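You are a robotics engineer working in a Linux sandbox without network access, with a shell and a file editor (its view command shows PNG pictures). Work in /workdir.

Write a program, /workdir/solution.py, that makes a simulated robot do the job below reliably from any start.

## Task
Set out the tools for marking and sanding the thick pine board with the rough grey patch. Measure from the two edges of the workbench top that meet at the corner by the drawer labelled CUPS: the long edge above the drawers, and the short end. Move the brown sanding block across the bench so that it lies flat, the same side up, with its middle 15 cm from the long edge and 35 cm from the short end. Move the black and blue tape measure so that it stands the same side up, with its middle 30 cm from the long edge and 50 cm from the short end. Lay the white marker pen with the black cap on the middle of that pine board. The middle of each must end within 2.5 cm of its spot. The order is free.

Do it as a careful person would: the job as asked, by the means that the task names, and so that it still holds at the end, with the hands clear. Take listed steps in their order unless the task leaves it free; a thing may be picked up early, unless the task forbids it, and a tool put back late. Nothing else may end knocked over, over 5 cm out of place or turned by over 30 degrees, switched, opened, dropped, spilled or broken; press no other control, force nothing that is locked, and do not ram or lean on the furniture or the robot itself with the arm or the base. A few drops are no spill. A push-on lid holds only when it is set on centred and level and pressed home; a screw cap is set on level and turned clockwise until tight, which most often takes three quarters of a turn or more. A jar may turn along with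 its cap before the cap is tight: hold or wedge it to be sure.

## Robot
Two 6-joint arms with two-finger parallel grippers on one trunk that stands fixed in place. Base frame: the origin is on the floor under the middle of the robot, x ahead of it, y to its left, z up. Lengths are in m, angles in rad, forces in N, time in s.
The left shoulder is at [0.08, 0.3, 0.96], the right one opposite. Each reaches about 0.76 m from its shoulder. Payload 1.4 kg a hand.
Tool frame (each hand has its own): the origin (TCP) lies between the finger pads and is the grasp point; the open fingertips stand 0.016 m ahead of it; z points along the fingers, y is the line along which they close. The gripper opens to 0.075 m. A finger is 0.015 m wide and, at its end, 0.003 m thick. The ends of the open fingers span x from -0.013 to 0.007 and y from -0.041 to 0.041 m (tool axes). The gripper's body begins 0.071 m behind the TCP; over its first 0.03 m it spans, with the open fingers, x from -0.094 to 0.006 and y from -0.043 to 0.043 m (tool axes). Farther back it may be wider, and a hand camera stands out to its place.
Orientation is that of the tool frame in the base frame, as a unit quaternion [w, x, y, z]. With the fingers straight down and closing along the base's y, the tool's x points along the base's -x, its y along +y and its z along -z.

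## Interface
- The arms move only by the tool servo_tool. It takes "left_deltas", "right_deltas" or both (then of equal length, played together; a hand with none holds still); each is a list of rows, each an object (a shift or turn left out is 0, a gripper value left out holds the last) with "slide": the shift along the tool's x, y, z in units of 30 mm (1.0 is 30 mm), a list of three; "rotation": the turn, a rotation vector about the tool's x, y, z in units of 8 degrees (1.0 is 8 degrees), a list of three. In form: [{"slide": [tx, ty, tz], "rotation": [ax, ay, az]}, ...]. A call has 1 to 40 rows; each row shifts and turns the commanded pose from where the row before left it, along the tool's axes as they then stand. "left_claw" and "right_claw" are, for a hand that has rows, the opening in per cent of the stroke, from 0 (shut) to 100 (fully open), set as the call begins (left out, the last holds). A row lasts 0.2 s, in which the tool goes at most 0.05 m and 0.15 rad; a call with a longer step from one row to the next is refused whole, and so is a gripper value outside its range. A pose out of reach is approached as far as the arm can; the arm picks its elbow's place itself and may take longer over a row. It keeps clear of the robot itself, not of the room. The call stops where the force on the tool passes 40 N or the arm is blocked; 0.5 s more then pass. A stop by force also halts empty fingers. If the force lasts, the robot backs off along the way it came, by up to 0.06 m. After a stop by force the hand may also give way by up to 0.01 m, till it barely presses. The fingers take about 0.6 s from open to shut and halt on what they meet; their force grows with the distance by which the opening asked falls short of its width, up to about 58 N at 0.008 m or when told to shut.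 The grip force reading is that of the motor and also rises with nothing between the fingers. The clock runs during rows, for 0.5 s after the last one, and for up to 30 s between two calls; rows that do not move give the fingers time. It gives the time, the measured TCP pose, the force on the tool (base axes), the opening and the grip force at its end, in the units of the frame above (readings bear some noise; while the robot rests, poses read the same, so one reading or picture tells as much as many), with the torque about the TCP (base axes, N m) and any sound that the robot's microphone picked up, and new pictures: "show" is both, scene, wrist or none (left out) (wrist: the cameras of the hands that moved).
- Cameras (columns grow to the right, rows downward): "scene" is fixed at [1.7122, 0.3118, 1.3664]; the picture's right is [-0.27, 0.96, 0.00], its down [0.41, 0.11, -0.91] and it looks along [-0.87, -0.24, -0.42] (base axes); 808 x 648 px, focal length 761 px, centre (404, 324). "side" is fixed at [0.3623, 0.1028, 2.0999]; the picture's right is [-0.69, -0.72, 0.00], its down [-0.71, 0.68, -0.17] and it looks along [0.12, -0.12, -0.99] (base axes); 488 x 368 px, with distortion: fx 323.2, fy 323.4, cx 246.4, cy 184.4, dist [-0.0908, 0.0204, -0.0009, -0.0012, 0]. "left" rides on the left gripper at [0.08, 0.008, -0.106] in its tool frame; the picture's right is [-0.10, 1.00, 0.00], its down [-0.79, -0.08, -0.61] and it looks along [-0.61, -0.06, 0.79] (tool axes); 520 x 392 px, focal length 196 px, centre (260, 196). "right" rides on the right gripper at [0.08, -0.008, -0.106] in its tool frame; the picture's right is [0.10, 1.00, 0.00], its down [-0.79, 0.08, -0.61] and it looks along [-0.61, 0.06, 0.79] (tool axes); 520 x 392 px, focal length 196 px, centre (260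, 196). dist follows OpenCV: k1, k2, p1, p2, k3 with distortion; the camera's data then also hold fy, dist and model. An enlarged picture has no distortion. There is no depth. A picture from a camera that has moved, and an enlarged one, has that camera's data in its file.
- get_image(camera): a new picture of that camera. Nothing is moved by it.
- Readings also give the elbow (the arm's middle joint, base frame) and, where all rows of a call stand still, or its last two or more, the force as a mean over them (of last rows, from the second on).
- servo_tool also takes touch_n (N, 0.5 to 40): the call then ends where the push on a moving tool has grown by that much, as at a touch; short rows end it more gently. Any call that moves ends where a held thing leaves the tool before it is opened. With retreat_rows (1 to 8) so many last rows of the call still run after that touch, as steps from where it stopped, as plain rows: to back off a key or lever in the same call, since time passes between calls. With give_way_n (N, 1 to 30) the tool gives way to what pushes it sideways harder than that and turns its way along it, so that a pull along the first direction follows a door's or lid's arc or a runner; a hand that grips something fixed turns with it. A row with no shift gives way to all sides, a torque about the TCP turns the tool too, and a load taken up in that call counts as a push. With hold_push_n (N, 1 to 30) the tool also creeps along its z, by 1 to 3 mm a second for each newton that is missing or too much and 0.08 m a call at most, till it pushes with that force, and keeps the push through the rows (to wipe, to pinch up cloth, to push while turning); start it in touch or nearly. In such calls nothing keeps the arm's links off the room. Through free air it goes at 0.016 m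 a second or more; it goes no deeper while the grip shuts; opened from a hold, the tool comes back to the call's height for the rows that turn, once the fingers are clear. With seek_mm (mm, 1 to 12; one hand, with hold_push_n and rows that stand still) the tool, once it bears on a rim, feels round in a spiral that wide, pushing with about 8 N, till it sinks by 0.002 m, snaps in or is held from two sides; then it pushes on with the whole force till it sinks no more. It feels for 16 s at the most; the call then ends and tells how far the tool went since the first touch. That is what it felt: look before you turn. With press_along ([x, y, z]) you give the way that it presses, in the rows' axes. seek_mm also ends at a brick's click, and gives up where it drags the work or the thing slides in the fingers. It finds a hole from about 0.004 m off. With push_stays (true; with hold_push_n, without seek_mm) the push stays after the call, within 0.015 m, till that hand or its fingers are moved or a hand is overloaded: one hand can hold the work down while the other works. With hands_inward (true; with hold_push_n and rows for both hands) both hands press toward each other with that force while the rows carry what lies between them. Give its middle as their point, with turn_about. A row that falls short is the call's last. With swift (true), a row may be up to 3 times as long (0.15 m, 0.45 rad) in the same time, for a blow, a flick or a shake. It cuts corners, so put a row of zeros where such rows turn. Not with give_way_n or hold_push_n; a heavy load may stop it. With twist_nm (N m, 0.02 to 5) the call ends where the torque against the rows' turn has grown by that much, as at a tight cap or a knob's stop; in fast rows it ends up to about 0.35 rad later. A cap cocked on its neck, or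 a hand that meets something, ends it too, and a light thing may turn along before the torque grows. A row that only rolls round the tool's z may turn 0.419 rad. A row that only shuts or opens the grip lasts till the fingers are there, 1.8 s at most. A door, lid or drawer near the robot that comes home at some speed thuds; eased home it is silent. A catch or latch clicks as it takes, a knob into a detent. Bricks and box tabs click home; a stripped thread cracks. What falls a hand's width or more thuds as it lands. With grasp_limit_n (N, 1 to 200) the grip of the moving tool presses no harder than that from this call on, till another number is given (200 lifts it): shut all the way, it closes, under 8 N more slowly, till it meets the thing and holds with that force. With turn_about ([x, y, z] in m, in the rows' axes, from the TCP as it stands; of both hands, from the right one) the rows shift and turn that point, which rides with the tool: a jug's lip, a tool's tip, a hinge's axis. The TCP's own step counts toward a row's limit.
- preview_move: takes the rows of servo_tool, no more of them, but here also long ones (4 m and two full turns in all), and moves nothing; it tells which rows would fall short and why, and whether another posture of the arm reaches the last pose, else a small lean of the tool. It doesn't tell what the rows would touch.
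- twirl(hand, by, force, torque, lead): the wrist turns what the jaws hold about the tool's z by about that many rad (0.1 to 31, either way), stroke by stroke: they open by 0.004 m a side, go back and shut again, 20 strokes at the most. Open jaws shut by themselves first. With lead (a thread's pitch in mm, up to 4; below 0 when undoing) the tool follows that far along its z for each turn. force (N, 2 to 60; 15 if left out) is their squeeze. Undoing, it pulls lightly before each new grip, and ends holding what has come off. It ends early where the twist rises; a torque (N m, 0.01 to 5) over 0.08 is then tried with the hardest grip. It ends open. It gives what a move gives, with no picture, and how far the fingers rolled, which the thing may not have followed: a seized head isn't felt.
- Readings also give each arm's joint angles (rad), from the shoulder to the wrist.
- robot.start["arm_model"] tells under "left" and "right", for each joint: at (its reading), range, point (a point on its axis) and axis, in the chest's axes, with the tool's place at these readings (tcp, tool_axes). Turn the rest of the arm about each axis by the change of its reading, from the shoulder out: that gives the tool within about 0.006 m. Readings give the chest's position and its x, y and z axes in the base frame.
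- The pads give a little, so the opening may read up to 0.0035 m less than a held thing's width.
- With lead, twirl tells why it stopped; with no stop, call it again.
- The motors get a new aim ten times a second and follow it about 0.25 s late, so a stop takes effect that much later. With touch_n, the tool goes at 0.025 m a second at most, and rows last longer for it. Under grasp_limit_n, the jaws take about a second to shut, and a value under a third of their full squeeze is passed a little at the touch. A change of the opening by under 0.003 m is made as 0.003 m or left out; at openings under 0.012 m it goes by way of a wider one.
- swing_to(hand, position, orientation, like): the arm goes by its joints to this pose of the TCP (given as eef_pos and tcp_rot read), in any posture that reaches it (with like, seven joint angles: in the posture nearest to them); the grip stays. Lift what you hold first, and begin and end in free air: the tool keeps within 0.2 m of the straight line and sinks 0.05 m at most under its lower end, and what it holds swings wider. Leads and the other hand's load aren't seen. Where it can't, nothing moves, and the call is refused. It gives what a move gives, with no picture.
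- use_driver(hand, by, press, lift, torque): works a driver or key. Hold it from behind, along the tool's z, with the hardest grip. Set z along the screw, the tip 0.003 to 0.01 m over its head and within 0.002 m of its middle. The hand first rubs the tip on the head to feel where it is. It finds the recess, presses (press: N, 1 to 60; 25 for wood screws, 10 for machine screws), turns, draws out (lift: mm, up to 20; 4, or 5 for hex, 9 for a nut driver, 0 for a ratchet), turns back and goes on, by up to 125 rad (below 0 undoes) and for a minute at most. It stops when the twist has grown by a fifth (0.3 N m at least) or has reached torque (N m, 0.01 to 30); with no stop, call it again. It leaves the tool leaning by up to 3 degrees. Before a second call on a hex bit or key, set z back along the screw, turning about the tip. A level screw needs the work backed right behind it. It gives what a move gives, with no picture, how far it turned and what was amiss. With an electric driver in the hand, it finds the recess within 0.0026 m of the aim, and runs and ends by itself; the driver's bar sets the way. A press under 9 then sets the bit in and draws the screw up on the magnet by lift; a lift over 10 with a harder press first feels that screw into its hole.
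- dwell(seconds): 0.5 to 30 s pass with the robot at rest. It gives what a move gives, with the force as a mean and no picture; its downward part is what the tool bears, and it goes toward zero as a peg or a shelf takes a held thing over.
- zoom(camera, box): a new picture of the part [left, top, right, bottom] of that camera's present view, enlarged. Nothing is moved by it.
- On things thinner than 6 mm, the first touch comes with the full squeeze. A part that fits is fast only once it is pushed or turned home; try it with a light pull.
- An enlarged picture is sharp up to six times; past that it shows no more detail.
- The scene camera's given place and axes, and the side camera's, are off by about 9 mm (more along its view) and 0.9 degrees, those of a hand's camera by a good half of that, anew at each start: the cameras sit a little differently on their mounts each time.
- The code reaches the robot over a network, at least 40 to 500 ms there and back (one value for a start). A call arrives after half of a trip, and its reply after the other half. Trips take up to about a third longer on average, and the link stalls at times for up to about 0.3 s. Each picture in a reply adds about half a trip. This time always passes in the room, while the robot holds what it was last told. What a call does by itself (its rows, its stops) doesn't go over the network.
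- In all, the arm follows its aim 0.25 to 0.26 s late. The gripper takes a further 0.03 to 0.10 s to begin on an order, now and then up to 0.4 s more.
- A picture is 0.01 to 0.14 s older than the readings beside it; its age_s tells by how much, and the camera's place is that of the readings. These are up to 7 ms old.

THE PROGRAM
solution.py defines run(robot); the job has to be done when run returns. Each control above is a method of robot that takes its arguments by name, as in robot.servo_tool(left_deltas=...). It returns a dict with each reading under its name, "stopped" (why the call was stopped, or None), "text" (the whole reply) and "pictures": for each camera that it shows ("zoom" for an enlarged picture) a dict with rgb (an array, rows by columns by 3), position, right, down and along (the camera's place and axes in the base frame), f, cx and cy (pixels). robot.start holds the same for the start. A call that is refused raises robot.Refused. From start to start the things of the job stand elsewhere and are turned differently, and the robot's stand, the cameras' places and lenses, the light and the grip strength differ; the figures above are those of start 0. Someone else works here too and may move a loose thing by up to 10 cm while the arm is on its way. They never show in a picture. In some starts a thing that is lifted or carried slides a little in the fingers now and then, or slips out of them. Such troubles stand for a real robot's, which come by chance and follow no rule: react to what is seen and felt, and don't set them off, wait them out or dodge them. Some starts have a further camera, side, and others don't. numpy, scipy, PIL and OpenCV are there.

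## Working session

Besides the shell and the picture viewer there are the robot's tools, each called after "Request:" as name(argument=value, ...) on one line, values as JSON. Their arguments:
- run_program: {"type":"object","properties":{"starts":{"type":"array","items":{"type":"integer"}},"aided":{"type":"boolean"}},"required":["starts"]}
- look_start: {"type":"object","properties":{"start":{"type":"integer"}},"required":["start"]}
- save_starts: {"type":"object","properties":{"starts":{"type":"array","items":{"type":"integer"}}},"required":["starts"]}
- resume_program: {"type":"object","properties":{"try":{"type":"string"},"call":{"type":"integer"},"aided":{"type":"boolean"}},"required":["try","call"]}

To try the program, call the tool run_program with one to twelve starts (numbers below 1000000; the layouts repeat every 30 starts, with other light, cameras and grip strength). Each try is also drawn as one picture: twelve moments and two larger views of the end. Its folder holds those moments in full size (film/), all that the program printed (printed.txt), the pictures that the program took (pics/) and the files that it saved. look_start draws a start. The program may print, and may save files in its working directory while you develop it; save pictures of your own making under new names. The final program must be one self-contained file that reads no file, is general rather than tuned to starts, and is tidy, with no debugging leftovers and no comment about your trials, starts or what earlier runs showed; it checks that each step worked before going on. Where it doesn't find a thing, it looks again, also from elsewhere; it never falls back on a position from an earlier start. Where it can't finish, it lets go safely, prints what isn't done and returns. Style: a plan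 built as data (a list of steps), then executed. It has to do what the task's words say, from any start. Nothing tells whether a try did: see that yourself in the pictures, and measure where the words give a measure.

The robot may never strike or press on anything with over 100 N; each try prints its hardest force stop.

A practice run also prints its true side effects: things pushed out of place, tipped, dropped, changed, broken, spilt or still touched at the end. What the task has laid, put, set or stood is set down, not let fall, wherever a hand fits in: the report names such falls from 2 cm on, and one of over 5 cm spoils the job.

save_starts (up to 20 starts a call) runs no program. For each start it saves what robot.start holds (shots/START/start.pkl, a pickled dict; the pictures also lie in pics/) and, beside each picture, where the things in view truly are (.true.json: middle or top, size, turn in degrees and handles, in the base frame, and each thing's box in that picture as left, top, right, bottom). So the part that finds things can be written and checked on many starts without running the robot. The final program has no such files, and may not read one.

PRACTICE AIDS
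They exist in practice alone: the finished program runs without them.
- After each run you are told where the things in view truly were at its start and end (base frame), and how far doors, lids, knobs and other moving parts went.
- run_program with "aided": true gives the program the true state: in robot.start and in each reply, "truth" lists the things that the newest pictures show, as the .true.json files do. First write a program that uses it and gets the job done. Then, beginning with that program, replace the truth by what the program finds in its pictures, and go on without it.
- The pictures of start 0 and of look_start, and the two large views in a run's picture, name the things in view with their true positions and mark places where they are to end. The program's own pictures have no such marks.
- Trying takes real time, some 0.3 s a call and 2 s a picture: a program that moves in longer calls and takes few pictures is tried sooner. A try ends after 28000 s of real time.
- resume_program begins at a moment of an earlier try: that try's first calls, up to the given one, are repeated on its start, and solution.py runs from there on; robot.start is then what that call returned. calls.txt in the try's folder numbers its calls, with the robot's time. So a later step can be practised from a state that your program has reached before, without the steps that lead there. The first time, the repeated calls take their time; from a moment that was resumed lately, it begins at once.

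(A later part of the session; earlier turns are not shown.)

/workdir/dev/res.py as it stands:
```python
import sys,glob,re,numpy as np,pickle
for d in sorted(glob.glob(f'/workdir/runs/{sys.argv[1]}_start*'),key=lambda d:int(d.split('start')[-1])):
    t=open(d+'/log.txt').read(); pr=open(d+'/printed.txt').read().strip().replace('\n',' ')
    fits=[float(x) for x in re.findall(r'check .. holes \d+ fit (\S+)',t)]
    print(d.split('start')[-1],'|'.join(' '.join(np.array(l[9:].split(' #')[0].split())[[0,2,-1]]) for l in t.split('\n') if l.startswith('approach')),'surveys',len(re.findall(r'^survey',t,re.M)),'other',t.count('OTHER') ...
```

```bash
cd /workdir/dev; python res.py 015; ls ../runs/015_start328; cat ../runs/015_start328/printed.txt; grep -v "^     #" ../runs/015_start328/log.txt | cut -c1-170 | head -90
```

```text
300 ta L54 h16R|sa L27 h16L|ma L36 h35R surveys 2 other 0 !! 0 fit [0.64, 0.8] 
301 ta L54 h16R|sa L48 h16L|ma L36 h35R|ma L36 h35R surveys 3 other 0 !! 0 fit [-0.79, 0.63] the marker pen is no longer where it was.
302 ta L54 h16L|sa L39 h16L|ma L42 h35R surveys 2 other 0 !! 0 fit [0.47, 0.67] 
303 ta L54 h16L|sa L45 h16L|sa L24 h16L|ma L33 h35R surveys 3 other 0 !! 0 fit [0.0, 0.4] the sanding block is no longer where it was.
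304 ta L51 h16L|sa L48 h16L|sa L54 h16L|ma L45 h35R surveys 3 other 0 !! 0 fit [0.19, 0.66] the sanding block is no longer where it was.
305 ma L48 h35R|ta L54 h16L|sa~ L60 h0L|sa L45 h16L surveys 2 other 0 !! 0 fit [0.0, 0.0] 
306 ta L51 h16L|sa L30 h16L|ma L48 h35R surveys 2 other 0 !! 1 fit [0.0, 0.66] 
309 ma L48 h35R|ta L51 h16R|sa~ L64 h0L|sa L48 h16L surveys 2 other 0 !! 0 fit [0.0, 0.39] 
310 ta L54 h16L|sa L36 h16L|ma L48 h35R surveys 2 other 0 !! 0 fit [0.31, 0.6] 
328 ta L54 h16L|sa~ L68 h0L|sa L48 h16L|ma L48 h35R surveys 2 other 0 !! 0 fit [0.0, 0.44] 
calls.txt
film
film.png
log.pkl
log.txt
pics
printed.txt
solution.py
survey  #3 
   cand pi fit 0.78 [11, 14, 12, 18, 10, 8, 12, 18]
   cand ta fit 0.87 
   cand ta fit -0.31 
   cand sa fit 0.81 
   cand ma fit 0.95 
   found True pi[ 323. -678.    0.  107.] ta[ 147. -505.    0.   88.] sa[ 425. -361.    0.   -2.] ma[  62. -827.    0.   -2.]
approach ta c2.6 L54 o8 z36 y-76>-15 h16L #22
   check ta holes 3 fit 0.86 [-0.  -2.   2.4]
   check ta holes 3 fit 0.90 [-2.   0.5  0. ]
take  #32
     grip 31.9 34N z 36.3
carry  #35
set_down  #42
     grip 74.5 0N z 29.8
leave  #48
   check ta holes 2 fit 0.96 [10.5  0.5  0. ]
glance  #50
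   check pi holes 11 fit 0.81 [ 0.  -1.5  0.6]
   check ta holes 11 fit 0.88 [11.   0.5  1.6]
   check sa holes 11 fit 0.92 [ 3.  -1.   0.5]
   check ma holes 11 fit 0.92 [ 3.  -0.  -0.8]
approach sa~ c6.0 L68 o31 z39 y-2>-2 h0L #52
   check sa holes 5 fit 0.92 [-0.5  1.5  1.6]
   check sa holes 4 fit 0.89 [-1.5  0.   0. ]
press  #60
     grip 0.0 42N z 52.0
draw  #66
leave  #69
     grip 75.1 0N z 68.3
   check sa holes 4 fit 0.90 [ 6.5  2.  -1. ]
glance  #72
   check pi holes 11 fit 0.82 [-1.  -2.   0.6]
   check ta holes 11 fit 0.87 [11.5 -0.5  0. ]
   check sa holes 11 fit 0.90 [ 7.   1.5 -1. ]
   check ma holes 11 fit 0.96 [-2.  -0.5 -0.4]
approach sa c0.4 L48 o12 z21 y-2>0 h16L #74
   check sa holes 4 fit 0.71 [7. 4. 0.]
   check sa holes 0 fit 0.64 [ 8.  -3.5 -1.6]
take  #81
     grip 61.3 32N z 22.0
carry  #85
set_down  #92
     grip 75.1 0N z 18.7
leave  #98
   check sa holes 4 fit 0.44 [15.   1.5  0. ]
glance  #100
   check pi holes 10 fit 0.84 [-2.5 -2.5  0.6]
   check ta holes 10 fit 0.91 [ 9.5 -2.  -0.8]
   check sa holes 10 fit 0.85 [12.   4.  -1.6]
   check ma holes 10 fit 0.00 [0. 0. 0.]
approach ma c5.2 L48 o56 z15 y-2>15 h35R #103
   check ma holes 3 fit 0.97 [-4.  -2.   1.3]
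   check ma holes 0 fit 0.98 [-8.  -1.5  0. ]
take  #108
     grip 15.7 34N z 17.6
carry  #113
set_down  #118
   check pi holes 0 fit 0.57 [ 4.   4.  -0.6]
     grip 75.1 0N z 37.8
leave  #124
   check ma holes 0 fit 0.90 [-11.    1.   -0.8]
survey  #127 
   cand pi fit 0.63 [12, 13, 11, 19, 11, 7, 13, 16]
   cand ta fit 0.89 
   cand ta fit -0.34 
   cand ta fit -0.34 
   cand sa fit 0.86 
   cand ma fit 0.95 
   found True pi[ 324. -678.    0.  107.] ta[ 311. -505.    0.  160.] sa[ 163. -349.    0.    0.] ma[ 315. -681.   19.   14.]
cpu 27.136619155
```

View /workdir/runs/015_start328/film.png

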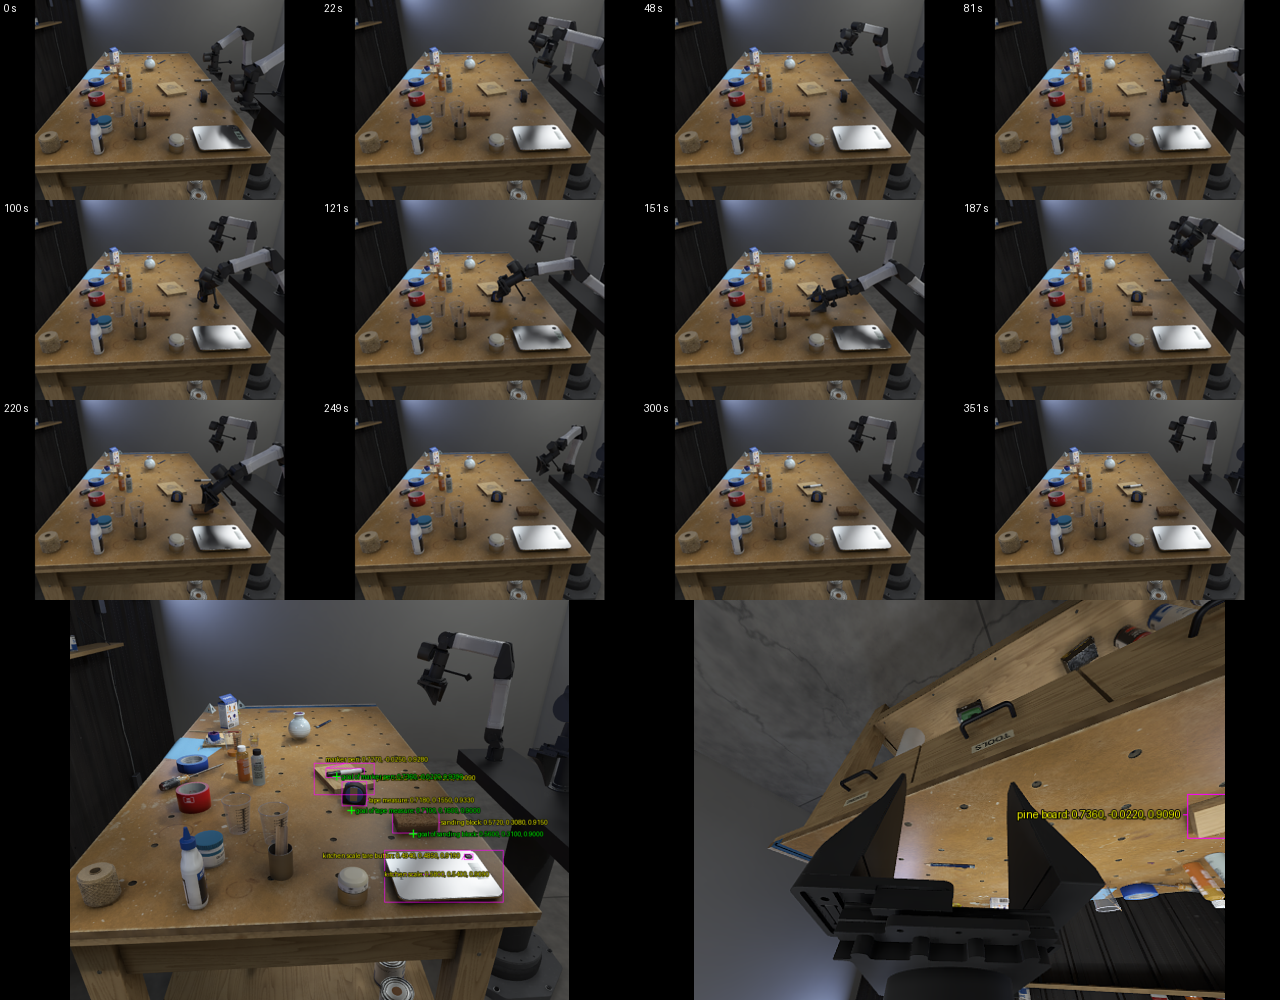

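```bash
cd /workdir/dev; grep -n -B8 -A8 '!!' ../runs/015_start306/log.txt | cut -c1-200; echo; grep -v "^     #" ../runs/015_start304/log.txt | cut -c1-170 | head -60
```

```text
31-set_down  #39
32-     #39 err [ 6.8 -1.2  4.1] [ 0.   0.9 -0.2] z 49.3 trail [ 0.7 -2.7  7.6] F [ 4.2 -1.1  1. ] open 31.9
33-     #40 err [ 5.1 -1.3 14.1] [-0.5 -1.1  0. ] z 49.3 trail [-4.3 -1.5 -6.7] F [ 7.4 -2.6  2.9] open 31.7
34-     #41 err [ 6.3 -1.7 17.4] [-0.6 -1.4  0. ] z 48.6 trail [ -5.4  -1.2 -10.1] F [ 8.8 -1.8  5.5] open 31.7
35-     #42 err [ 6.7 -2.3 21.3] [-0.6 -1.8  0.1] z 48.5 trail [ -5.8  -0.6 -14. ] F [ 7.8 -2.3  4.2] open 31.7
36-     #43 err [ 7.8 -2.3 24. ] [-0.6 -2.2  0.2] z 47.2 trail [ -6.8  -0.6 -16.7] F [ 6.8 -2.   5.2] open 31.7
37-     #44 err [ 8.4 -2.5 28.2] [-0.8 -2.8  0.2] z 47.4 trail [ -7.4  -0.4 -21. ] F [ 2.6 -0.3  4.7] open 31.7
38-     #45 err [ 2.9 -1.   1.6] [-0.7 -2.7  0.2] z 49.0 trail [-10.4   0.6  -8. ] F [ 8.9 -2.8  2.1] open 31.7
39:   !! 46 ["left hand out of reach, approached as far as the arm can: row 1 (row 1: the arm can't take that pose from this posture; short by 0.0 m and 0.052 rad)"]
40-     grip 74.7 0N z 48.3
41-leave  #47
42-     #47 err [ -9.5   0.8 -13.2] [ 0.1  0.1 -0.1] z 85.2 trail [ 9.4 -0.6 13.3] F [ 4.7 -1.3  0.3] open 74.7
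43-   check ta holes 4 fit 0.96 [3.  1.5 2.4]
44-glance  #49
45-   check pi holes 12 fit 0.77 [-1.   1.  -0.3]
46-   check ta holes 12 fit 0.91 [ 2.   0.  -1.6]
47-   check sa holes 12 fit 0.91 [-1.  -2.5  0. ]

survey  #1 
   cand pi fit 0.70 [11, 12, 9, 10, 11, 5, 10, 17]
   cand ta fit 0.87 
   cand ta fit -0.23 
   cand ta fit -0.04 
   cand sa fit 0.79 
   cand ma fit 0.93 
   found True pi[ 356. -790.    0.   14.] ta[ 142. -475.    0.   89.] sa[ 356. -293.    0.   -2.] ma[ 193. -644.    0.   -0.]
approach ta c0.6 L51 o0 z37 y-91>-45 h16L #20
   check ta holes 4 fit 0.94 [-1.5  0.5 -0.8]
   check ta holes 2 fit 0.96 [-1.5  1.  -1.6]
take  #26
     grip 32.2 31N z 34.4
carry  #28
set_down  #34
     grip 74.6 0N z 29.8
leave  #39
   check ta holes 3 fit 0.96 [10.5  3.   1.6]
glance  #41
   check pi holes 13 fit 0.75 [0. 0. 0.]
   check ta holes 13 fit 0.89 [12.   4.   3.2]
   check sa holes 13 fit 0.95 [0. 1. 1.]
   check ma holes 13 fit 0.92 [-2.   0.5 -0.4]
approach sa c0.2 L48 o0 z21 y-2>0 h16L #43
   check sa holes 3 fit 0.19 [ 26.5 -51.   -2.1]
let_go
     grip 74.6 0N z 85.7
survey  #48 
   cand pi fit 0.71 [14, 11, 10, 11, 12, 6, 9, 17]
   cand ta fit 0.87 
   cand ta fit 0.02 
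   cand ta fit -0.24 
   cand sa fit 0.85 
   cand ma fit 0.93 
   cand ma fit 0.78 
   found True pi[ 355. -790.    0.   15.] ta[ 310. -506.    0.  138.] sa[ 414. -356.    0.    0.] ma[ 191. -644.    0.   -1.]
approach sa c3.1 L54 o36 z31 y0>0 h16L #66
   check sa holes 3 fit 0.82 [-2.  -2.5 -1. ]
   check sa holes 2 fit 0.76 [-1.5 -1.  -0.5]
take  #73
     grip 62.1 35N z 30.8
carry  #75
set_down  #81
     grip 74.9 0N z 31.8
leave  #86
   check sa holes 2 fit 0.78 [ 3.5 -1.5 -1. ]
glance  #88
   check pi holes 13 fit 0.87 [-3. -1.  0.]
   check ta holes 13 fit 0.88 [ 1.   1.5 -1.6]
   check sa holes 13 fit 0.88 [1.  2.  0.5]
   check ma holes 13 fit 0.95 [-0.5  2.5 -1.7]
approach ma c0.2 L45 o0 z16 y-1>0 h35R #92
   check ma holes 4 fit 0.93 [ 1.  -0.5  0.4]
   check ma holes 3 fit 0.91 [ 1.  -0.  -0.4]
take  #97
     grip 16.6 32N z 15.6
carry  #103
set_down  #109
   check pi holes 2 fit 0.66 [-0.5  0.5  0. ]
     grip 74.9 0N z 34.6
```

```bash
cd /workdir/dev; cat src/*.py > ../solution.py; python - <<'E'
import ast,re,collections
src=open('/workdir/solution.py').read(); t=ast.parse(src)
words=collections.Counter(re.findall(r'[A-Za-z_]\w*',src))
names=set()
for n in ast.walk(t):
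    if isinstance(n,(ast.FunctionDef,ast.ClassDef)): names.add(n.name)
    if isinstance(n,ast.Name) and isinstance(n.ctx,ast.Store): names.add(n.id)
    if isinstance(n,ast.Attribute) and isinstance(n.ctx,ast.Store): names.add(n.attr)
    if isinstance(n,ast.alias): names.add(n.asname or n.name)
print('used once:',[n for n in names if words[n]<2])
for f in ast.walk(t):
    if isinstance(f,ast.FunctionDef):
        st={n.id for n in ast.walk(f) if isinstance(n,ast.Name) and isinstance(n.ctx,ast.Store)}|{a.arg for a in f.args.args}
        ld={n.id for n in ast.walk(f) if isinstance(n,ast.Name) and isinstance(n.ctx,ast.Load)}
        u=st-ld-{'_','self'}
        if u: print(f.name,u)
print(re.findall(r'(?i).*(?:open\(|truth|debug|trial run|start \d|pickle).*',src))
E
wc ../solution.py; grep -n "print(" ../solution.py
```

```text
used once: ['__getitem__', 'run']
[]
 1398  8090 67984 ../solution.py
170:    def footprint(self, step=0.01):
631:            cells = self.cells(posed(pose, kind.footprint(self.cell / 2)))
879:            under = floor.heights[floor.cells(posed(guess, kind.footprint()))]
1021:        points = np.vstack([kind.footprint(0.015), hold.place + self.hand(hold.hand, kind.size[1]) @ hold.axes.T])
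1067:        if terrain.gap(posed(route, kind.footprint())).min() < -0.001:
1080:        return poses[terrain.gap(posed(poses, kind.footprint())) > -0.001]
1396:            print(f"Looking again: {trouble}.")
1398:        print(f"Not done: the {kind.name} is not in its place.")
```

Request:
run_program(starts=[307,308,311,312,313,314,315,316,317,318,319,320])

```text
start 307: the program ran to its end; ended at 239 s after 119 calls; force stops 0; side effects: none; picture: runs/016_start307/film.png
truly, at the start (base frame, m): marker pen middle [0.42, -0.059, 0.909], turned 0.0 degrees; pine board middle [0.628, -0.249, 0.909], turned -149.0 degrees; tape measure middle [0.45, 0.04, 0.933], turned -90.0 degrees; workbench top [0.9, -0.47, 0.9], turned -90.0 degrees; sanding block middle [0.713, 0.206, 0.915], turned 0.0 degrees; workbench end top [0.8, 0.35, 0.9], turned -90.0 degrees; kitchen scale middle [0.48, 0.44, 0.909], turned -90.0 degrees; cups drawer middle [0.514, 0.234, 0.746], slid to 0.0 (shut 0.0, open 0.33); tools drawer middle [0.514, -0.556, 0.746], slid to 0.0 (shut 0.0, open 0.33); dial middle [0.68, 0.49, 0.948], turned to 0.0 degrees (shut 0.0, open 355.0); kitchen timer middle [0.68, 0.49, 0.917], turned -75.0 degrees
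truly, at the end (base frame, m): marker pen middle [0.631, -0.251, 0.928], turned 0.0 degrees; pine board middle [0.628, -0.252, 0.909], turned -149.0 degrees; tape measure middle [0.615, 0.052, 0.933], turned -59.0 degrees; workbench top [0.9, -0.47, 0.9], turned -90.0 degrees; sanding block middle [0.466, 0.205, 0.915], turned 3.0 degrees; workbench end top [0.8, 0.35, 0.9], turned -90.0 degrees; kitchen scale tare button middle [0.394, 0.385, 0.919], slid to -0.0 (shut 0.0, open 0.002); kitchen scale middle [0.48, 0.44, 0.909], turned -90.0 degrees; tools drawer middle [0.514, -0.556, 0.746], slid to 0.0 (shut 0.0, open 0.33); dial middle [0.68, 0.49, 0.948], turned to 0.0 degrees (shut 0.0, open 355.0); kitchen timer middle [0.68, 0.49, 0.917], turned -75.0 degrees
truly, parts that move: cups drawer slides from 0 (shut) to 330 (open) mm: 0 at the start, 0 to 0 on the way, 0 at the end; tools drawer slides from 0 (shut) to 330 (open) mm: 0 at the start, 0 to 0 on the way, 0 at the end; dial turns from 0 (shut) to 355 (open) degrees: 0 at the start, 0 to 0 on the way, 0 at the end; kitchen scale tare button slides from 0 (shut) to 2 (open) mm: -0 at the start, -0 to -0 on the way, -0 at the end; tape drawer slides from 0 (shut) to 330 (open) mm: 0 at the start, 0 to 0 on the way, 0 at the end

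start 308: the program ran to its end; ended at 224 s after 116 calls; force stops 0; side effects: none; picture: runs/016_start308/film.png
truly, at the start (base frame, m): marker pen middle [0.399, 0.042, 0.909], turned 0.0 degrees; pine board middle [0.576, -0.194, 0.909], turned -17.0 degrees; tape measure middle [0.475, 0.121, 0.933], turned -90.0 degrees; workbench top [0.9, -0.47, 0.9], turned -90.0 degrees; sanding block middle [0.587, 0.188, 0.915], turned 0.0 degrees; workbench end top [0.8, 0.35, 0.9], turned -90.0 degrees; kitchen scale tare button middle [0.394, 0.385, 0.919], slid to -0.0 (shut 0.0, open 0.002); kitchen scale middle [0.48, 0.44, 0.909], turned -90.0 degrees; cups drawer middle [0.514, 0.234, 0.746], slid to 0.0 (shut 0.0, open 0.33); tools drawer middle [0.514, -0.556, 0.746], slid to 0.0 (shut 0.0, open 0.33); dial middle [0.68, 0.49, 0.948], turned to 0.0 degrees (shut 0.0, open 355.0); kitchen timer middle [0.68, 0.49, 0.917], turned -75.0 degrees
truly, at the end (base frame, m): marker pen middle [0.579, -0.195, 0.928], turned 0.0 degrees; pine board middle [0.576, -0.196, 0.909], turned -18.0 degrees; tape measure middle [0.613, 0.063, 0.933], turned -135.0 degrees; workbench top [0.9, -0.47, 0.9], turned -90.0 degrees; sanding block middle [0.463, 0.207, 0.915], turned 0.0 degrees; workbench end top [0.8, 0.35, 0.9], turned -90.0 degrees; kitchen scale tare button middle [0.394, 0.385, 0.919], slid to -0.0 (shut 0.0, open 0.002); kitchen scale middle [0.48, 0.44, 0.909], turned -90.0 degrees; tools drawer middle [0.514, -0.556, 0.746], slid to 0.0 (shut 0.0, open 0.33); dial middle [0.68, 0.49, 0.948], turned to 0.0 degrees (shut 0.0, open 355.0); kitchen timer middle [0.68, 0.49, 0.917], turned -75.0 degrees
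truly, parts that move: kitchen scale tare button slides from 0 (shut) to 2 (open) mm: -0 at the start, -0 to -0 on the way, -0 at the end; cups drawer slides from 0 (shut) to 330 (open) mm: 0 at the start, 0 to 0 on the way, 0 at the end; tools drawer slides from 0 (shut) to 330 (open) mm: 0 at the start, 0 to 0 on the way, 0 at the end; dial turns from 0 (shut) to 355 (open) degrees: 0 at the start, 0 to 0 on the way, 0 at the end; tape drawer slides from 0 (shut) to 330 (open) mm: 0 at the start, 0 to 0 on the way, 0 at the end

start 311: the program ran to its end; ended at 259 s after 128 calls; force stops 0; side effects: none; picture: runs/016_start311/film.png
truly, at the start (base frame, m): marker pen middle [0.479, 0.043, 0.909], turned 0.0 degrees; pine board middle [0.694, -0.105, 0.909], turned 82.0 degrees; tape measure middle [0.596, 0.086, 0.933], turned -90.0 degrees; workbench top [0.95, -0.47, 0.9], turned -90.0 degrees; sanding block middle [0.748, 0.313, 0.915], turned 0.0 degrees; workbench end top [0.85, 0.35, 0.9], turned -90.0 degrees; kitchen scale tare button middle [0.444, 0.385, 0.919], slid to -0.0 (shut 0.0, open 0.002); kitchen scale middle [0.53, 0.44, 0.909], turned -90.0 degrees; cups drawer middle [0.564, 0.234, 0.746], slid to 0.0 (shut 0.0, open 0.33); tape drawer middle [0.564, -0.161, 0.746], slid to 0.0 (shut 0.0, open 0.33); tools drawer middle [0.564, -0.556, 0.746], slid to 0.0 (shut 0.0, open 0.33)
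truly, at the end (base frame, m): marker pen middle [0.697, -0.103, 0.928], turned 14.0 degrees; pine board middle [0.694, -0.105, 0.909], turned 82.0 degrees; tape measure middle [0.662, 0.056, 0.933], turned -45.0 degrees; workbench top [0.95, -0.47, 0.9], turned -90.0 degrees; sanding block middle [0.514, 0.205, 0.915], turned -1.0 degrees; workbench end top [0.85, 0.35, 0.9], turned -90.0 degrees; kitchen scale tare button middle [0.444, 0.385, 0.919], slid to -0.0 (shut 0.0, open 0.002); kitchen scale middle [0.53, 0.44, 0.909], turned -90.0 degrees; tools drawer middle [0.564, -0.556, 0.746], slid to 0.0 (shut 0.0, open 0.33)
truly, parts that move: kitchen scale tare button slides from 0 (shut) to 2 (open) mm: -0 at the start, -0 to -0 on the way, -0 at the end; cups drawer slides from 0 (shut) to 330 (open) mm: 0 at the start, 0 to 0 on the way, 0 at the end; tape drawer slides from 0 (shut) to 330 (open) mm: 0 at the start, 0 to 0 on the way, 0 at the end; tools drawer slides from 0 (shut) to 330 (open) mm: 0 at the start, 0 to 0 on the way, 0 at the end; dial turns from 0 (shut) to 355 (open) degrees: 0 at the start, 0 to 0 on the way, 0 at the end

start 312: the program ran to its end; ended at 222 s after 116 calls; force stops 0; side effects: none; picture: runs/016_start312/film.png
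truly, at the start (base frame, m): marker pen middle [0.376, -0.095, 0.909], turned 0.0 degrees; pine board middle [0.613, -0.186, 0.909], turned -44.0 degrees; tape measure middle [0.553, 0.046, 0.933], turned -90.0 degrees; workbench top [0.9, -0.42, 0.9], turned -90.0 degrees; sanding block middle [0.59, 0.302, 0.915], turned 0.0 degrees; workbench end top [0.8, 0.4, 0.9], turned -90.0 degrees; kitchen scale tare button middle [0.394, 0.435, 0.919], slid to -0.0 (shut 0.0, open 0.002); kitchen scale middle [0.48, 0.49, 0.909], turned -90.0 degrees; cups drawer middle [0.514, 0.284, 0.746], slid to 0.0 (shut 0.0, open 0.33); tools drawer middle [0.514, -0.506, 0.746], slid to 0.0 (shut 0.0, open 0.33)
truly, at the end (base frame, m): marker pen middle [0.617, -0.188, 0.928], turned 0.0 degrees; pine board middle [0.613, -0.188, 0.909], turned -44.0 degrees; tape measure middle [0.612, 0.102, 0.933], turned -61.0 degrees; workbench top [0.9, -0.42, 0.9], turned -90.0 degrees; sanding block middle [0.462, 0.257, 0.915], turned 0.0 degrees; workbench end top [0.8, 0.4, 0.9], turned -90.0 degrees; kitchen scale tare button middle [0.394, 0.435, 0.919], slid to -0.0 (shut 0.0, open 0.002); kitchen scale middle [0.48, 0.49, 0.909], turned -90.0 degrees; tools drawer middle [0.514, -0.506, 0.746], slid to 0.0 (shut 0.0, open 0.33); dial middle [0.68, 0.54, 0.948], turned to 0.0 degrees (shut 0.0, open 355.0); kitchen timer middle [0.68, 0.54, 0.917], turned -75.0 degrees
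truly, parts that move: kitchen scale tare button slides from 0 (shut) to 2 (open) mm: -0 at the start, -0 to -0 on the way, -0 at the end; cups drawer slides from 0 (shut) to 330 (open) mm: 0 at the start, 0 to 0 on the way, 0 at the end; tools drawer slides from 0 (shut) to 330 (open) mm: 0 at the start, 0 to 0 on the way, 0 at the end; tape drawer slides from 0 (shut) to 330 (open) mm: 0 at the start, 0 to 0 on the way, 0 at the end; dial turns from 0 (shut) to 355 (open) degrees: 0 at the start, 0 to 0 on the way, 0 at the end

start 313: the program ran to its end; ended at 259 s after 122 calls; force stops 0; side effects: none; picture: runs/016_start313/film.png
truly, at the start (base frame, m): marker pen middle [0.403, -0.152, 0.909], turned 0.0 degrees; pine board middle [0.614, -0.247, 0.909], turned -100.0 degrees; tape measure middle [0.504, 0.034, 0.933], turned -90.0 degrees; workbench top [0.9, -0.47, 0.9], turned -90.0 degrees; sanding block middle [0.586, 0.23, 0.915], turned 0.0 degrees; workbench end top [0.8, 0.35, 0.9], turned -90.0 degrees; kitchen scale tare button middle [0.394, 0.385, 0.919], slid to -0.0 (shut 0.0, open 0.002); kitchen scale middle [0.48, 0.44, 0.909], turned -90.0 degrees; cups drawer middle [0.514, 0.234, 0.746], slid to 0.0 (shut 0.0, open 0.33); tools drawer middle [0.514, -0.556, 0.746], slid to 0.0 (shut 0.0, open 0.33); dial middle [0.68, 0.49, 0.948], turned to 0.0 degrees (shut 0.0, open 355.0); kitchen timer middle [0.68, 0.49, 0.917], turned -75.0 degrees
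truly, at the end (base frame, m): marker pen middle [0.613, -0.25, 0.928], turned 1.0 degrees; pine board middle [0.614, -0.247, 0.909], turned -100.0 degrees; tape measure middle [0.616, 0.053, 0.933], turned -46.0 degrees; workbench top [0.9, -0.47, 0.9], turned -90.0 degrees; sanding block middle [0.466, 0.205, 0.915], turned 1.0 degrees; workbench end top [0.8, 0.35, 0.9], turned -90.0 degrees; kitchen scale tare button middle [0.394, 0.385, 0.919], slid to -0.0 (shut 0.0, open 0.002); kitchen scale middle [0.48, 0.44, 0.909], turned -90.0 degrees; tools drawer middle [0.514, -0.556, 0.746], slid to 0.0 (shut 0.0, open 0.33); dial middle [0.68, 0.49, 0.948], turned to 0.0 degrees (shut 0.0, open 355.0); kitchen timer middle [0.68, 0.49, 0.917], turned -75.0 degrees
truly, parts that move: kitchen scale tare button slides from 0 (shut) to 2 (open) mm: -0 at the start, -0 to -0 on the way, -0 at the end; cups drawer slides from 0 (shut) to 330 (open) mm: 0 at the start, 0 to 0 on the way, 0 at the end; tools drawer slides from 0 (shut) to 330 (open) mm: 0 at the start, 0 to 0 on the way, 0 at the end; dial turns from 0 (shut) to 355 (open) degrees: 0 at the start, 0 to 0 on the way, 0 at the end; tape drawer slides from 0 (shut) to 330 (open) mm: 0 at the start, 0 to 0 on the way, 0 at the end

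start 314: the program ran to its end; ended at 442 s after 180 calls; force stops 0; side effects: none; picture: runs/016_start314/film.png
truly, at the start (base frame, m): marker pen middle [0.444, 0.012, 0.909], turned 0.0 degrees; pine board middle [0.462, -0.194, 0.909], turned 40.0 degrees; tape measure middle [0.536, 0.089, 0.933], turned -90.0 degrees; workbench top [0.9, -0.42, 0.9], turned -90.0 degrees; sanding block middle [0.682, 0.283, 0.915], turned 0.0 degrees; workbench end top [0.8, 0.4, 0.9], turned -90.0 degrees; kitchen scale tare button middle [0.394, 0.435, 0.919], slid to -0.0 (shut 0.0, open 0.002); kitchen scale middle [0.48, 0.49, 0.909], turned -90.0 degrees; cups drawer middle [0.514, 0.284, 0.746], slid to 0.0 (shut 0.0, open 0.33); tools drawer middle [0.514, -0.506, 0.746], slid to 0.0 (shut 0.0, open 0.33)
truly, at the end (base frame, m): marker pen middle [0.463, -0.196, 0.928], turned 0.0 degrees; pine board middle [0.462, -0.196, 0.909], turned 40.0 degrees; tape measure middle [0.619, 0.104, 0.933], turned -61.0 degrees; workbench top [0.9, -0.42, 0.9], turned -90.0 degrees; sanding block middle [0.462, 0.257, 0.915], turned 0.0 degrees; workbench end top [0.8, 0.4, 0.9], turned -90.0 degrees; kitchen scale tare button middle [0.394, 0.435, 0.919], slid to -0.0 (shut 0.0, open 0.002); kitchen scale middle [0.48, 0.49, 0.909], turned -90.0 degrees; tools drawer middle [0.514, -0.506, 0.746], slid to 0.0 (shut 0.0, open 0.33); dial middle [0.68, 0.54, 0.948], turned to 0.0 degrees (shut 0.0, open 355.0); kitchen timer middle [0.68, 0.54, 0.917], turned -75.0 degrees
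truly, parts that move: kitchen scale tare button slides from 0 (shut) to 2 (open) mm: -0 at the start, -0 to -0 on the way, -0 at the end; cups drawer slides from 0 (shut) to 330 (open) mm: 0 at the start, 0 to 0 on the way, 0 at the end; tools drawer slides from 0 (shut) to 330 (open) mm: 0 at the start, 0 to 0 on the way, 0 at the end; tape drawer slides from 0 (shut) to 330 (open) mm: 0 at the start, 0 to 0 on the way, 0 at the end; dial turns from 0 (shut) to 355 (open) degrees: 0 at the start, 0 to 0 on the way, 0 at the end
Looking again: the sanding block is no longer where it was.

start 315: the program ran to its end; ended at 364 s after 161 calls; force stops 0; side effects: none; picture: runs/016_start315/film.png
truly, at the start (base frame, m): marker pen middle [0.497, -0.098, 0.909], turned 0.0 degrees; pine board middle [0.696, -0.184, 0.909], turned 81.0 degrees; tape measure middle [0.497, 0.05, 0.933], turned -90.0 degrees; workbench top [0.95, -0.52, 0.9], turned -90.0 degrees; sanding block middle [0.771, 0.138, 0.915], turned 0.0 degrees; workbench end top [0.85, 0.3, 0.9], turned -90.0 degrees; kitchen scale tare button middle [0.444, 0.335, 0.919], slid to -0.0 (shut 0.0, open 0.002); kitchen scale middle [0.53, 0.39, 0.909], turned -90.0 degrees; tape drawer middle [0.564, -0.211, 0.746], slid to 0.0 (shut 0.0, open 0.33); cups drawer middle [0.564, 0.184, 0.746], slid to 0.0 (shut 0.0, open 0.33); tools drawer middle [0.564, -0.606, 0.746], slid to 0.0 (shut 0.0, open 0.33); kitchen timer middle [0.73, 0.44, 0.917], turned -75.0 degrees
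truly, at the end (base frame, m): marker pen middle [0.7, -0.186, 0.928], turned 0.0 degrees; pine board middle [0.696, -0.184, 0.909], turned 81.0 degrees; tape measure middle [0.664, 0.009, 0.933], turned -149.0 degrees; workbench top [0.95, -0.52, 0.9], turned -90.0 degrees; sanding block middle [0.516, 0.156, 0.915], turned 1.0 degrees; workbench end top [0.85, 0.3, 0.9], turned -90.0 degrees; kitchen scale tare button middle [0.444, 0.335, 0.919], slid to -0.0 (shut 0.0, open 0.002); kitchen scale middle [0.53, 0.39, 0.909], turned -90.0 degrees
truly, parts that move: kitchen scale tare button slides from 0 (shut) to 2 (open) mm: -0 at the start, -0 to -0 on the way, -0 at the end; tape drawer slides from 0 (shut) to 330 (open) mm: 0 at the start, 0 to 0 on the way, 0 at the end; cups drawer slides from 0 (shut) to 330 (open) mm: 0 at the start, 0 to 0 on the way, 0 at the end; tools drawer slides from 0 (shut) to 330 (open) mm: 0 at the start, 0 to 0 on the way, 0 at the end; dial turns from 0 (shut) to 355 (open) degrees: 0 at the start, 0 to 0 on the way, 0 at the end
Looking again: the marker pen is no longer where it was.

start 316: the program ran to its end; ended at 286 s after 136 calls; force stops 0; side effects: none; picture: runs/016_start316/film.png
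truly, at the start (base frame, m): marker pen middle [0.378, -0.144, 0.909], turned 0.0 degrees; pine board middle [0.715, -0.248, 0.909], turned 107.0 degrees; tape measure middle [0.455, -0.058, 0.933], turned -90.0 degrees; workbench top [0.9, -0.57, 0.9], turned -90.0 degrees; sanding block middle [0.73, 0.104, 0.915], turned 0.0 degrees; workbench end top [0.8, 0.25, 0.9], turned -90.0 degrees; kitchen scale tare button middle [0.394, 0.285, 0.919], slid to -0.0 (shut 0.0, open 0.002); kitchen scale middle [0.48, 0.34, 0.909], turned -90.0 degrees; cups drawer middle [0.514, 0.134, 0.746], slid to 0.0 (shut 0.0, open 0.33); dial middle [0.68, 0.39, 0.948], turned to 0.0 degrees (shut 0.0, open 355.0); kitchen timer middle [0.68, 0.39, 0.917], turned -75.0 degrees; tools drawer middle [0.514, -0.656, 0.746], slid to 0.0 (shut 0.0, open 0.33); tape drawer middle [0.514, -0.261, 0.746], slid to 0.0 (shut 0.0, open 0.33)
truly, at the end (base frame, m): marker pen middle [0.72, -0.245, 0.928], turned 0.0 degrees; pine board middle [0.724, -0.246, 0.909], turned 109.0 degrees; tape measure middle [0.616, -0.042, 0.933], turned -121.0 degrees; workbench top [0.9, -0.57, 0.9], turned -90.0 degrees; sanding block middle [0.461, 0.111, 0.915], turned 1.0 degrees; workbench end top [0.8, 0.25, 0.9], turned -90.0 degrees; kitchen scale tare button middle [0.394, 0.285, 0.919], slid to -0.0 (shut 0.0, open 0.002); kitchen scale middle [0.48, 0.34, 0.909], turned -90.0 degrees; dial middle [0.68, 0.39, 0.948], turned to 0.0 degrees (shut 0.0, open 355.0); kitchen timer middle [0.68, 0.39, 0.917], turned -75.0 degrees
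truly, parts that move: kitchen scale tare button slides from 0 (shut) to 2 (open) mm: -0 at the start, -0 to -0 on the way, -0 at the end; cups drawer slides from 0 (shut) to 330 (open) mm: 0 at the start, 0 to 0 on the way, 0 at the end; dial turns from 0 (shut) to 355 (open) degrees: 0 at the start, 0 to 0 on the way, 0 at the end; tools drawer slides from 0 (shut) to 330 (open) mm: 0 at the start, 0 to 0 on the way, 0 at the end; tape drawer slides from 0 (shut) to 330 (open) mm: 0 at the start, 0 to 0 on the way, 0 at the end

start 317: the program ran to its end; ended at 219 s after 111 calls; force stops 0; side effects: none; picture: runs/016_start317/film.png
truly, at the start (base frame, m): marker pen middle [0.397, -0.199, 0.909], turned 0.0 degrees; pine board middle [0.67, -0.18, 0.909], turned -69.0 degrees; tape measure middle [0.479, -0.04, 0.933], turned -90.0 degrees; workbench top [0.9, -0.47, 0.9], turned -90.0 degrees; sanding block middle [0.698, 0.303, 0.915], turned 0.0 degrees; workbench end top [0.8, 0.35, 0.9], turned -90.0 degrees; kitchen scale tare button middle [0.394, 0.385, 0.919], slid to -0.0 (shut 0.0, open 0.002); kitchen scale middle [0.48, 0.44, 0.909], turned -90.0 degrees; cups drawer middle [0.514, 0.234, 0.746], slid to 0.0 (shut 0.0, open 0.33); tools drawer middle [0.514, -0.556, 0.746], slid to 0.0 (shut 0.0, open 0.33); dial middle [0.68, 0.49, 0.948], turned to 0.0 degrees (shut 0.0, open 355.0); kitchen timer middle [0.68, 0.49, 0.917], turned -75.0 degrees
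truly, at the end (base frame, m): marker pen middle [0.671, -0.181, 0.928], turned 15.0 degrees; pine board middle [0.67, -0.18, 0.909], turned -69.0 degrees; tape measure middle [0.61, 0.052, 0.933], turned -60.0 degrees; workbench top [0.9, -0.47, 0.9], turned -90.0 degrees; sanding block middle [0.465, 0.205, 0.915], turned 0.0 degrees; workbench end top [0.8, 0.35, 0.9], turned -90.0 degrees; kitchen scale tare button middle [0.394, 0.385, 0.919], slid to -0.0 (shut 0.0, open 0.002); kitchen scale middle [0.48, 0.44, 0.909], turned -90.0 degrees; tools drawer middle [0.514, -0.556, 0.746], slid to 0.0 (shut 0.0, open 0.33); dial middle [0.68, 0.49, 0.948], turned to 0.0 degrees (shut 0.0, open 355.0); kitchen timer middle [0.68, 0.49, 0.917], turned -75.0 degrees
truly, parts that move: kitchen scale tare button slides from 0 (shut) to 2 (open) mm: -0 at the start, -0 to -0 on the way, -0 at the end; cups drawer slides from 0 (shut) to 330 (open) mm: 0 at the start, 0 to 0 on the way, 0 at the end; tools drawer slides from 0 (shut) to 330 (open) mm: 0 at the start, 0 to 0 on the way, 0 at the end; dial turns from 0 (shut) to 355 (open) degrees: 0 at the start, 0 to 0 on the way, 0 at the end; tape drawer slides from 0 (shut) to 330 (open) mm: 0 at the start, 0 to 0 on the way, 0 at the end

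start 318: the program ran to its end; ended at 224 s after 111 calls; force stops 0; side effects: none; picture: runs/016_start318/film.png
truly, at the start (base frame, m): marker pen middle [0.373, -0.15, 0.909], turned 0.0 degrees; pine board middle [0.575, -0.236, 0.909], turned -50.0 degrees; tape measure middle [0.465, -0.049, 0.933], turned -90.0 degrees; workbench top [0.9, -0.57, 0.9], turned -90.0 degrees; sanding block middle [0.605, 0.198, 0.915], turned 0.0 degrees; workbench end top [0.8, 0.25, 0.9], turned -90.0 degrees; kitchen scale tare button middle [0.394, 0.285, 0.919], slid to -0.0 (shut 0.0, open 0.002); kitchen scale middle [0.48, 0.34, 0.909], turned -90.0 degrees; cups drawer middle [0.514, 0.134, 0.746], slid to 0.0 (shut 0.0, open 0.33); dial middle [0.68, 0.39, 0.948], turned to 0.0 degrees (shut 0.0, open 355.0); kitchen timer middle [0.68, 0.39, 0.917], turned -75.0 degrees; tools drawer middle [0.514, -0.656, 0.746], slid to 0.0 (shut 0.0, open 0.33); tape drawer middle [0.514, -0.261, 0.746], slid to 0.0 (shut 0.0, open 0.33)
truly, at the end (base frame, m): marker pen middle [0.576, -0.238, 0.928], turned 0.0 degrees; pine board middle [0.575, -0.236, 0.909], turned -50.0 degrees; tape measure middle [0.616, -0.042, 0.933], turned -135.0 degrees; workbench top [0.9, -0.57, 0.9], turned -90.0 degrees; sanding block middle [0.467, 0.109, 0.915], turned 0.0 degrees; workbench end top [0.8, 0.25, 0.9], turned -90.0 degrees; kitchen scale tare button middle [0.394, 0.285, 0.919], slid to -0.0 (shut 0.0, open 0.002); kitchen scale middle [0.48, 0.34, 0.909], turned -90.0 degrees; dial middle [0.68, 0.39, 0.948], turned to 0.0 degrees (shut 0.0, open 355.0); kitchen timer middle [0.68, 0.39, 0.917], turned -75.0 degrees; tape drawer middle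 [0.514, -0.261, 0.746], slid to 0.0 (shut 0.0, open 0.33)
truly, parts that move: kitchen scale tare button slides from 0 (shut) to 2 (open) mm: -0 at the start, -0 to -0 on the way, -0 at the end; cups drawer slides from 0 (shut) to 330 (open) mm: 0 at the start, 0 to 0 on the way, 0 at the end; dial turns from 0 (shut) to 355 (open) degrees: 0 at the start, 0 to 0 on the way, 0 at the end; tools drawer slides from 0 (shut) to 330 (open) mm: 0 at the start, 0 to 0 on the way, 0 at the end; tape drawer slides from 0 (shut) to 330 (open) mm: 0 at the start, 0 to 0 on the way, 0 at the end

start 319: the program ran to its end; ended at 315 s after 143 calls; force stops 0; side effects: none; picture: runs/016_start319/film.png
truly, at the start (base frame, m): marker pen middle [0.391, -0.275, 0.909], turned 0.0 degrees; pine board middle [0.603, -0.244, 0.909], turned -124.0 degrees; tape measure middle [0.523, 0.029, 0.933], turned -90.0 degrees; workbench top [0.9, -0.47, 0.9], turned -90.0 degrees; sanding block middle [0.644, 0.239, 0.915], turned 0.0 degrees; workbench end top [0.8, 0.35, 0.9], turned -90.0 degrees; kitchen scale tare button middle [0.394, 0.385, 0.919], slid to -0.0 (shut 0.0, open 0.002); kitchen scale middle [0.48, 0.44, 0.909], turned -90.0 degrees; cups drawer middle [0.514, 0.234, 0.746], slid to 0.0 (shut 0.0, open 0.33); tools drawer middle [0.514, -0.556, 0.746], slid to 0.0 (shut 0.0, open 0.33); dial middle [0.68, 0.49, 0.948], turned to 0.0 degrees (shut 0.0, open 355.0); kitchen timer middle [0.68, 0.49, 0.917], turned -75.0 degrees
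truly, at the end (base frame, m): marker pen middle [0.604, -0.244, 0.929], turned -15.0 degrees; pine board middle [0.603, -0.244, 0.909], turned -125.0 degrees; tape measure middle [0.613, 0.054, 0.933], turned -61.0 degrees; workbench top [0.9, -0.47, 0.9], turned -90.0 degrees; sanding block middle [0.463, 0.206, 0.915], turned 0.0 degrees; workbench end top [0.8, 0.35, 0.9], turned -90.0 degrees; kitchen scale tare button middle [0.394, 0.385, 0.919], slid to -0.0 (shut 0.0, open 0.002); kitchen scale middle [0.48, 0.44, 0.909], turned -90.0 degrees; dial middle [0.68, 0.49, 0.948], turned to 0.0 degrees (shut 0.0, open 355.0); tools drawer middle [0.514, -0.556, 0.746], slid to 0.0 (shut 0.0, open 0.33); kitchen timer middle [0.68, 0.49, 0.917], turned -75.0 degrees
truly, parts that move: kitchen scale tare button slides from 0 (shut) to 2 (open) mm: -0 at the start, -0 to -0 on the way, -0 at the end; cups drawer slides from 0 (shut) to 330 (open) mm: 0 at the start, 0 to 0 on the way, 0 at the end; tools drawer slides from 0 (shut) to 330 (open) mm: 0 at the start, 0 to 0 on the way, 0 at the end; dial turns from 0 (shut) to 355 (open) degrees: 0 at the start, 0 to 0 on the way, 0 at the end; tape drawer slides from 0 (shut) to 330 (open) mm: 0 at the start, 0 to 0 on the way, 0 at the end
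Looking again: the marker pen is no longer where it was.

start 320: the program ran to its end; ended at 263 s after 113 calls; force stops 0; side effects: none; picture: runs/016_start320/film.png
truly, at the start (base frame, m): marker pen middle [0.361, -0.096, 0.909], turned 0.0 degrees; pine board middle [0.561, -0.186, 0.909], turned -103.0 degrees; tape measure middle [0.582, -0.014, 0.933], turned -90.0 degrees; workbench top [0.9, -0.47, 0.9], turned -90.0 degrees; sanding block middle [0.648, 0.268, 0.915], turned 0.0 degrees; workbench end top [0.8, 0.35, 0.9], turned -90.0 degrees; kitchen scale tare button middle [0.394, 0.385, 0.919], slid to -0.0 (shut 0.0, open 0.002); kitchen scale middle [0.48, 0.44, 0.909], turned -90.0 degrees; cups drawer middle [0.514, 0.234, 0.746], slid to 0.0 (shut 0.0, open 0.33); tools drawer middle [0.514, -0.556, 0.746], slid to 0.0 (shut 0.0, open 0.33); dial middle [0.68, 0.49, 0.948], turned to 0.0 degrees (shut 0.0, open 355.0); kitchen timer middle [0.68, 0.49, 0.917], turned -75.0 degrees
truly, at the end (base frame, m): marker pen middle [0.56, -0.188, 0.928], turned 0.0 degrees; pine board middle [0.561, -0.186, 0.909], turned -103.0 degrees; tape measure middle [0.617, 0.051, 0.933], turned -61.0 degrees; workbench top [0.9, -0.47, 0.9], turned -90.0 degrees; sanding block middle [0.462, 0.205, 0.915], turned 0.0 degrees; workbench end top [0.8, 0.35, 0.9], turned -90.0 degrees; kitchen scale tare button middle [0.394, 0.385, 0.919], slid to -0.0 (shut 0.0, open 0.002); kitchen scale middle [0.48, 0.44, 0.909], turned -90.0 degrees; tools drawer middle [0.514, -0.556, 0.746], slid to 0.0 (shut 0.0, open 0.33); dial middle [0.68, 0.49, 0.948], turned to 0.0 degrees (shut 0.0, open 355.0); kitchen timer middle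 [0.68, 0.49, 0.917], turned -75.0 degrees
truly, parts that move: kitchen scale tare button slides from 0 (shut) to 2 (open) mm: -0 at the start, -0 to -0 on the way, -0 at the end; cups drawer slides from 0 (shut) to 330 (open) mm: 0 at the start, 0 to 0 on the way, 0 at the end; tools drawer slides from 0 (shut) to 330 (open) mm: 0 at the start, 0 to 0 on the way, 0 at the end; dial turns from 0 (shut) to 355 (open) degrees: 0 at the start, 0 to 0 on the way, 0 at the end; tape drawer slides from 0 (shut) to 330 (open) mm: 0 at the start, 0 to 0 on the way, 0 at the end
```

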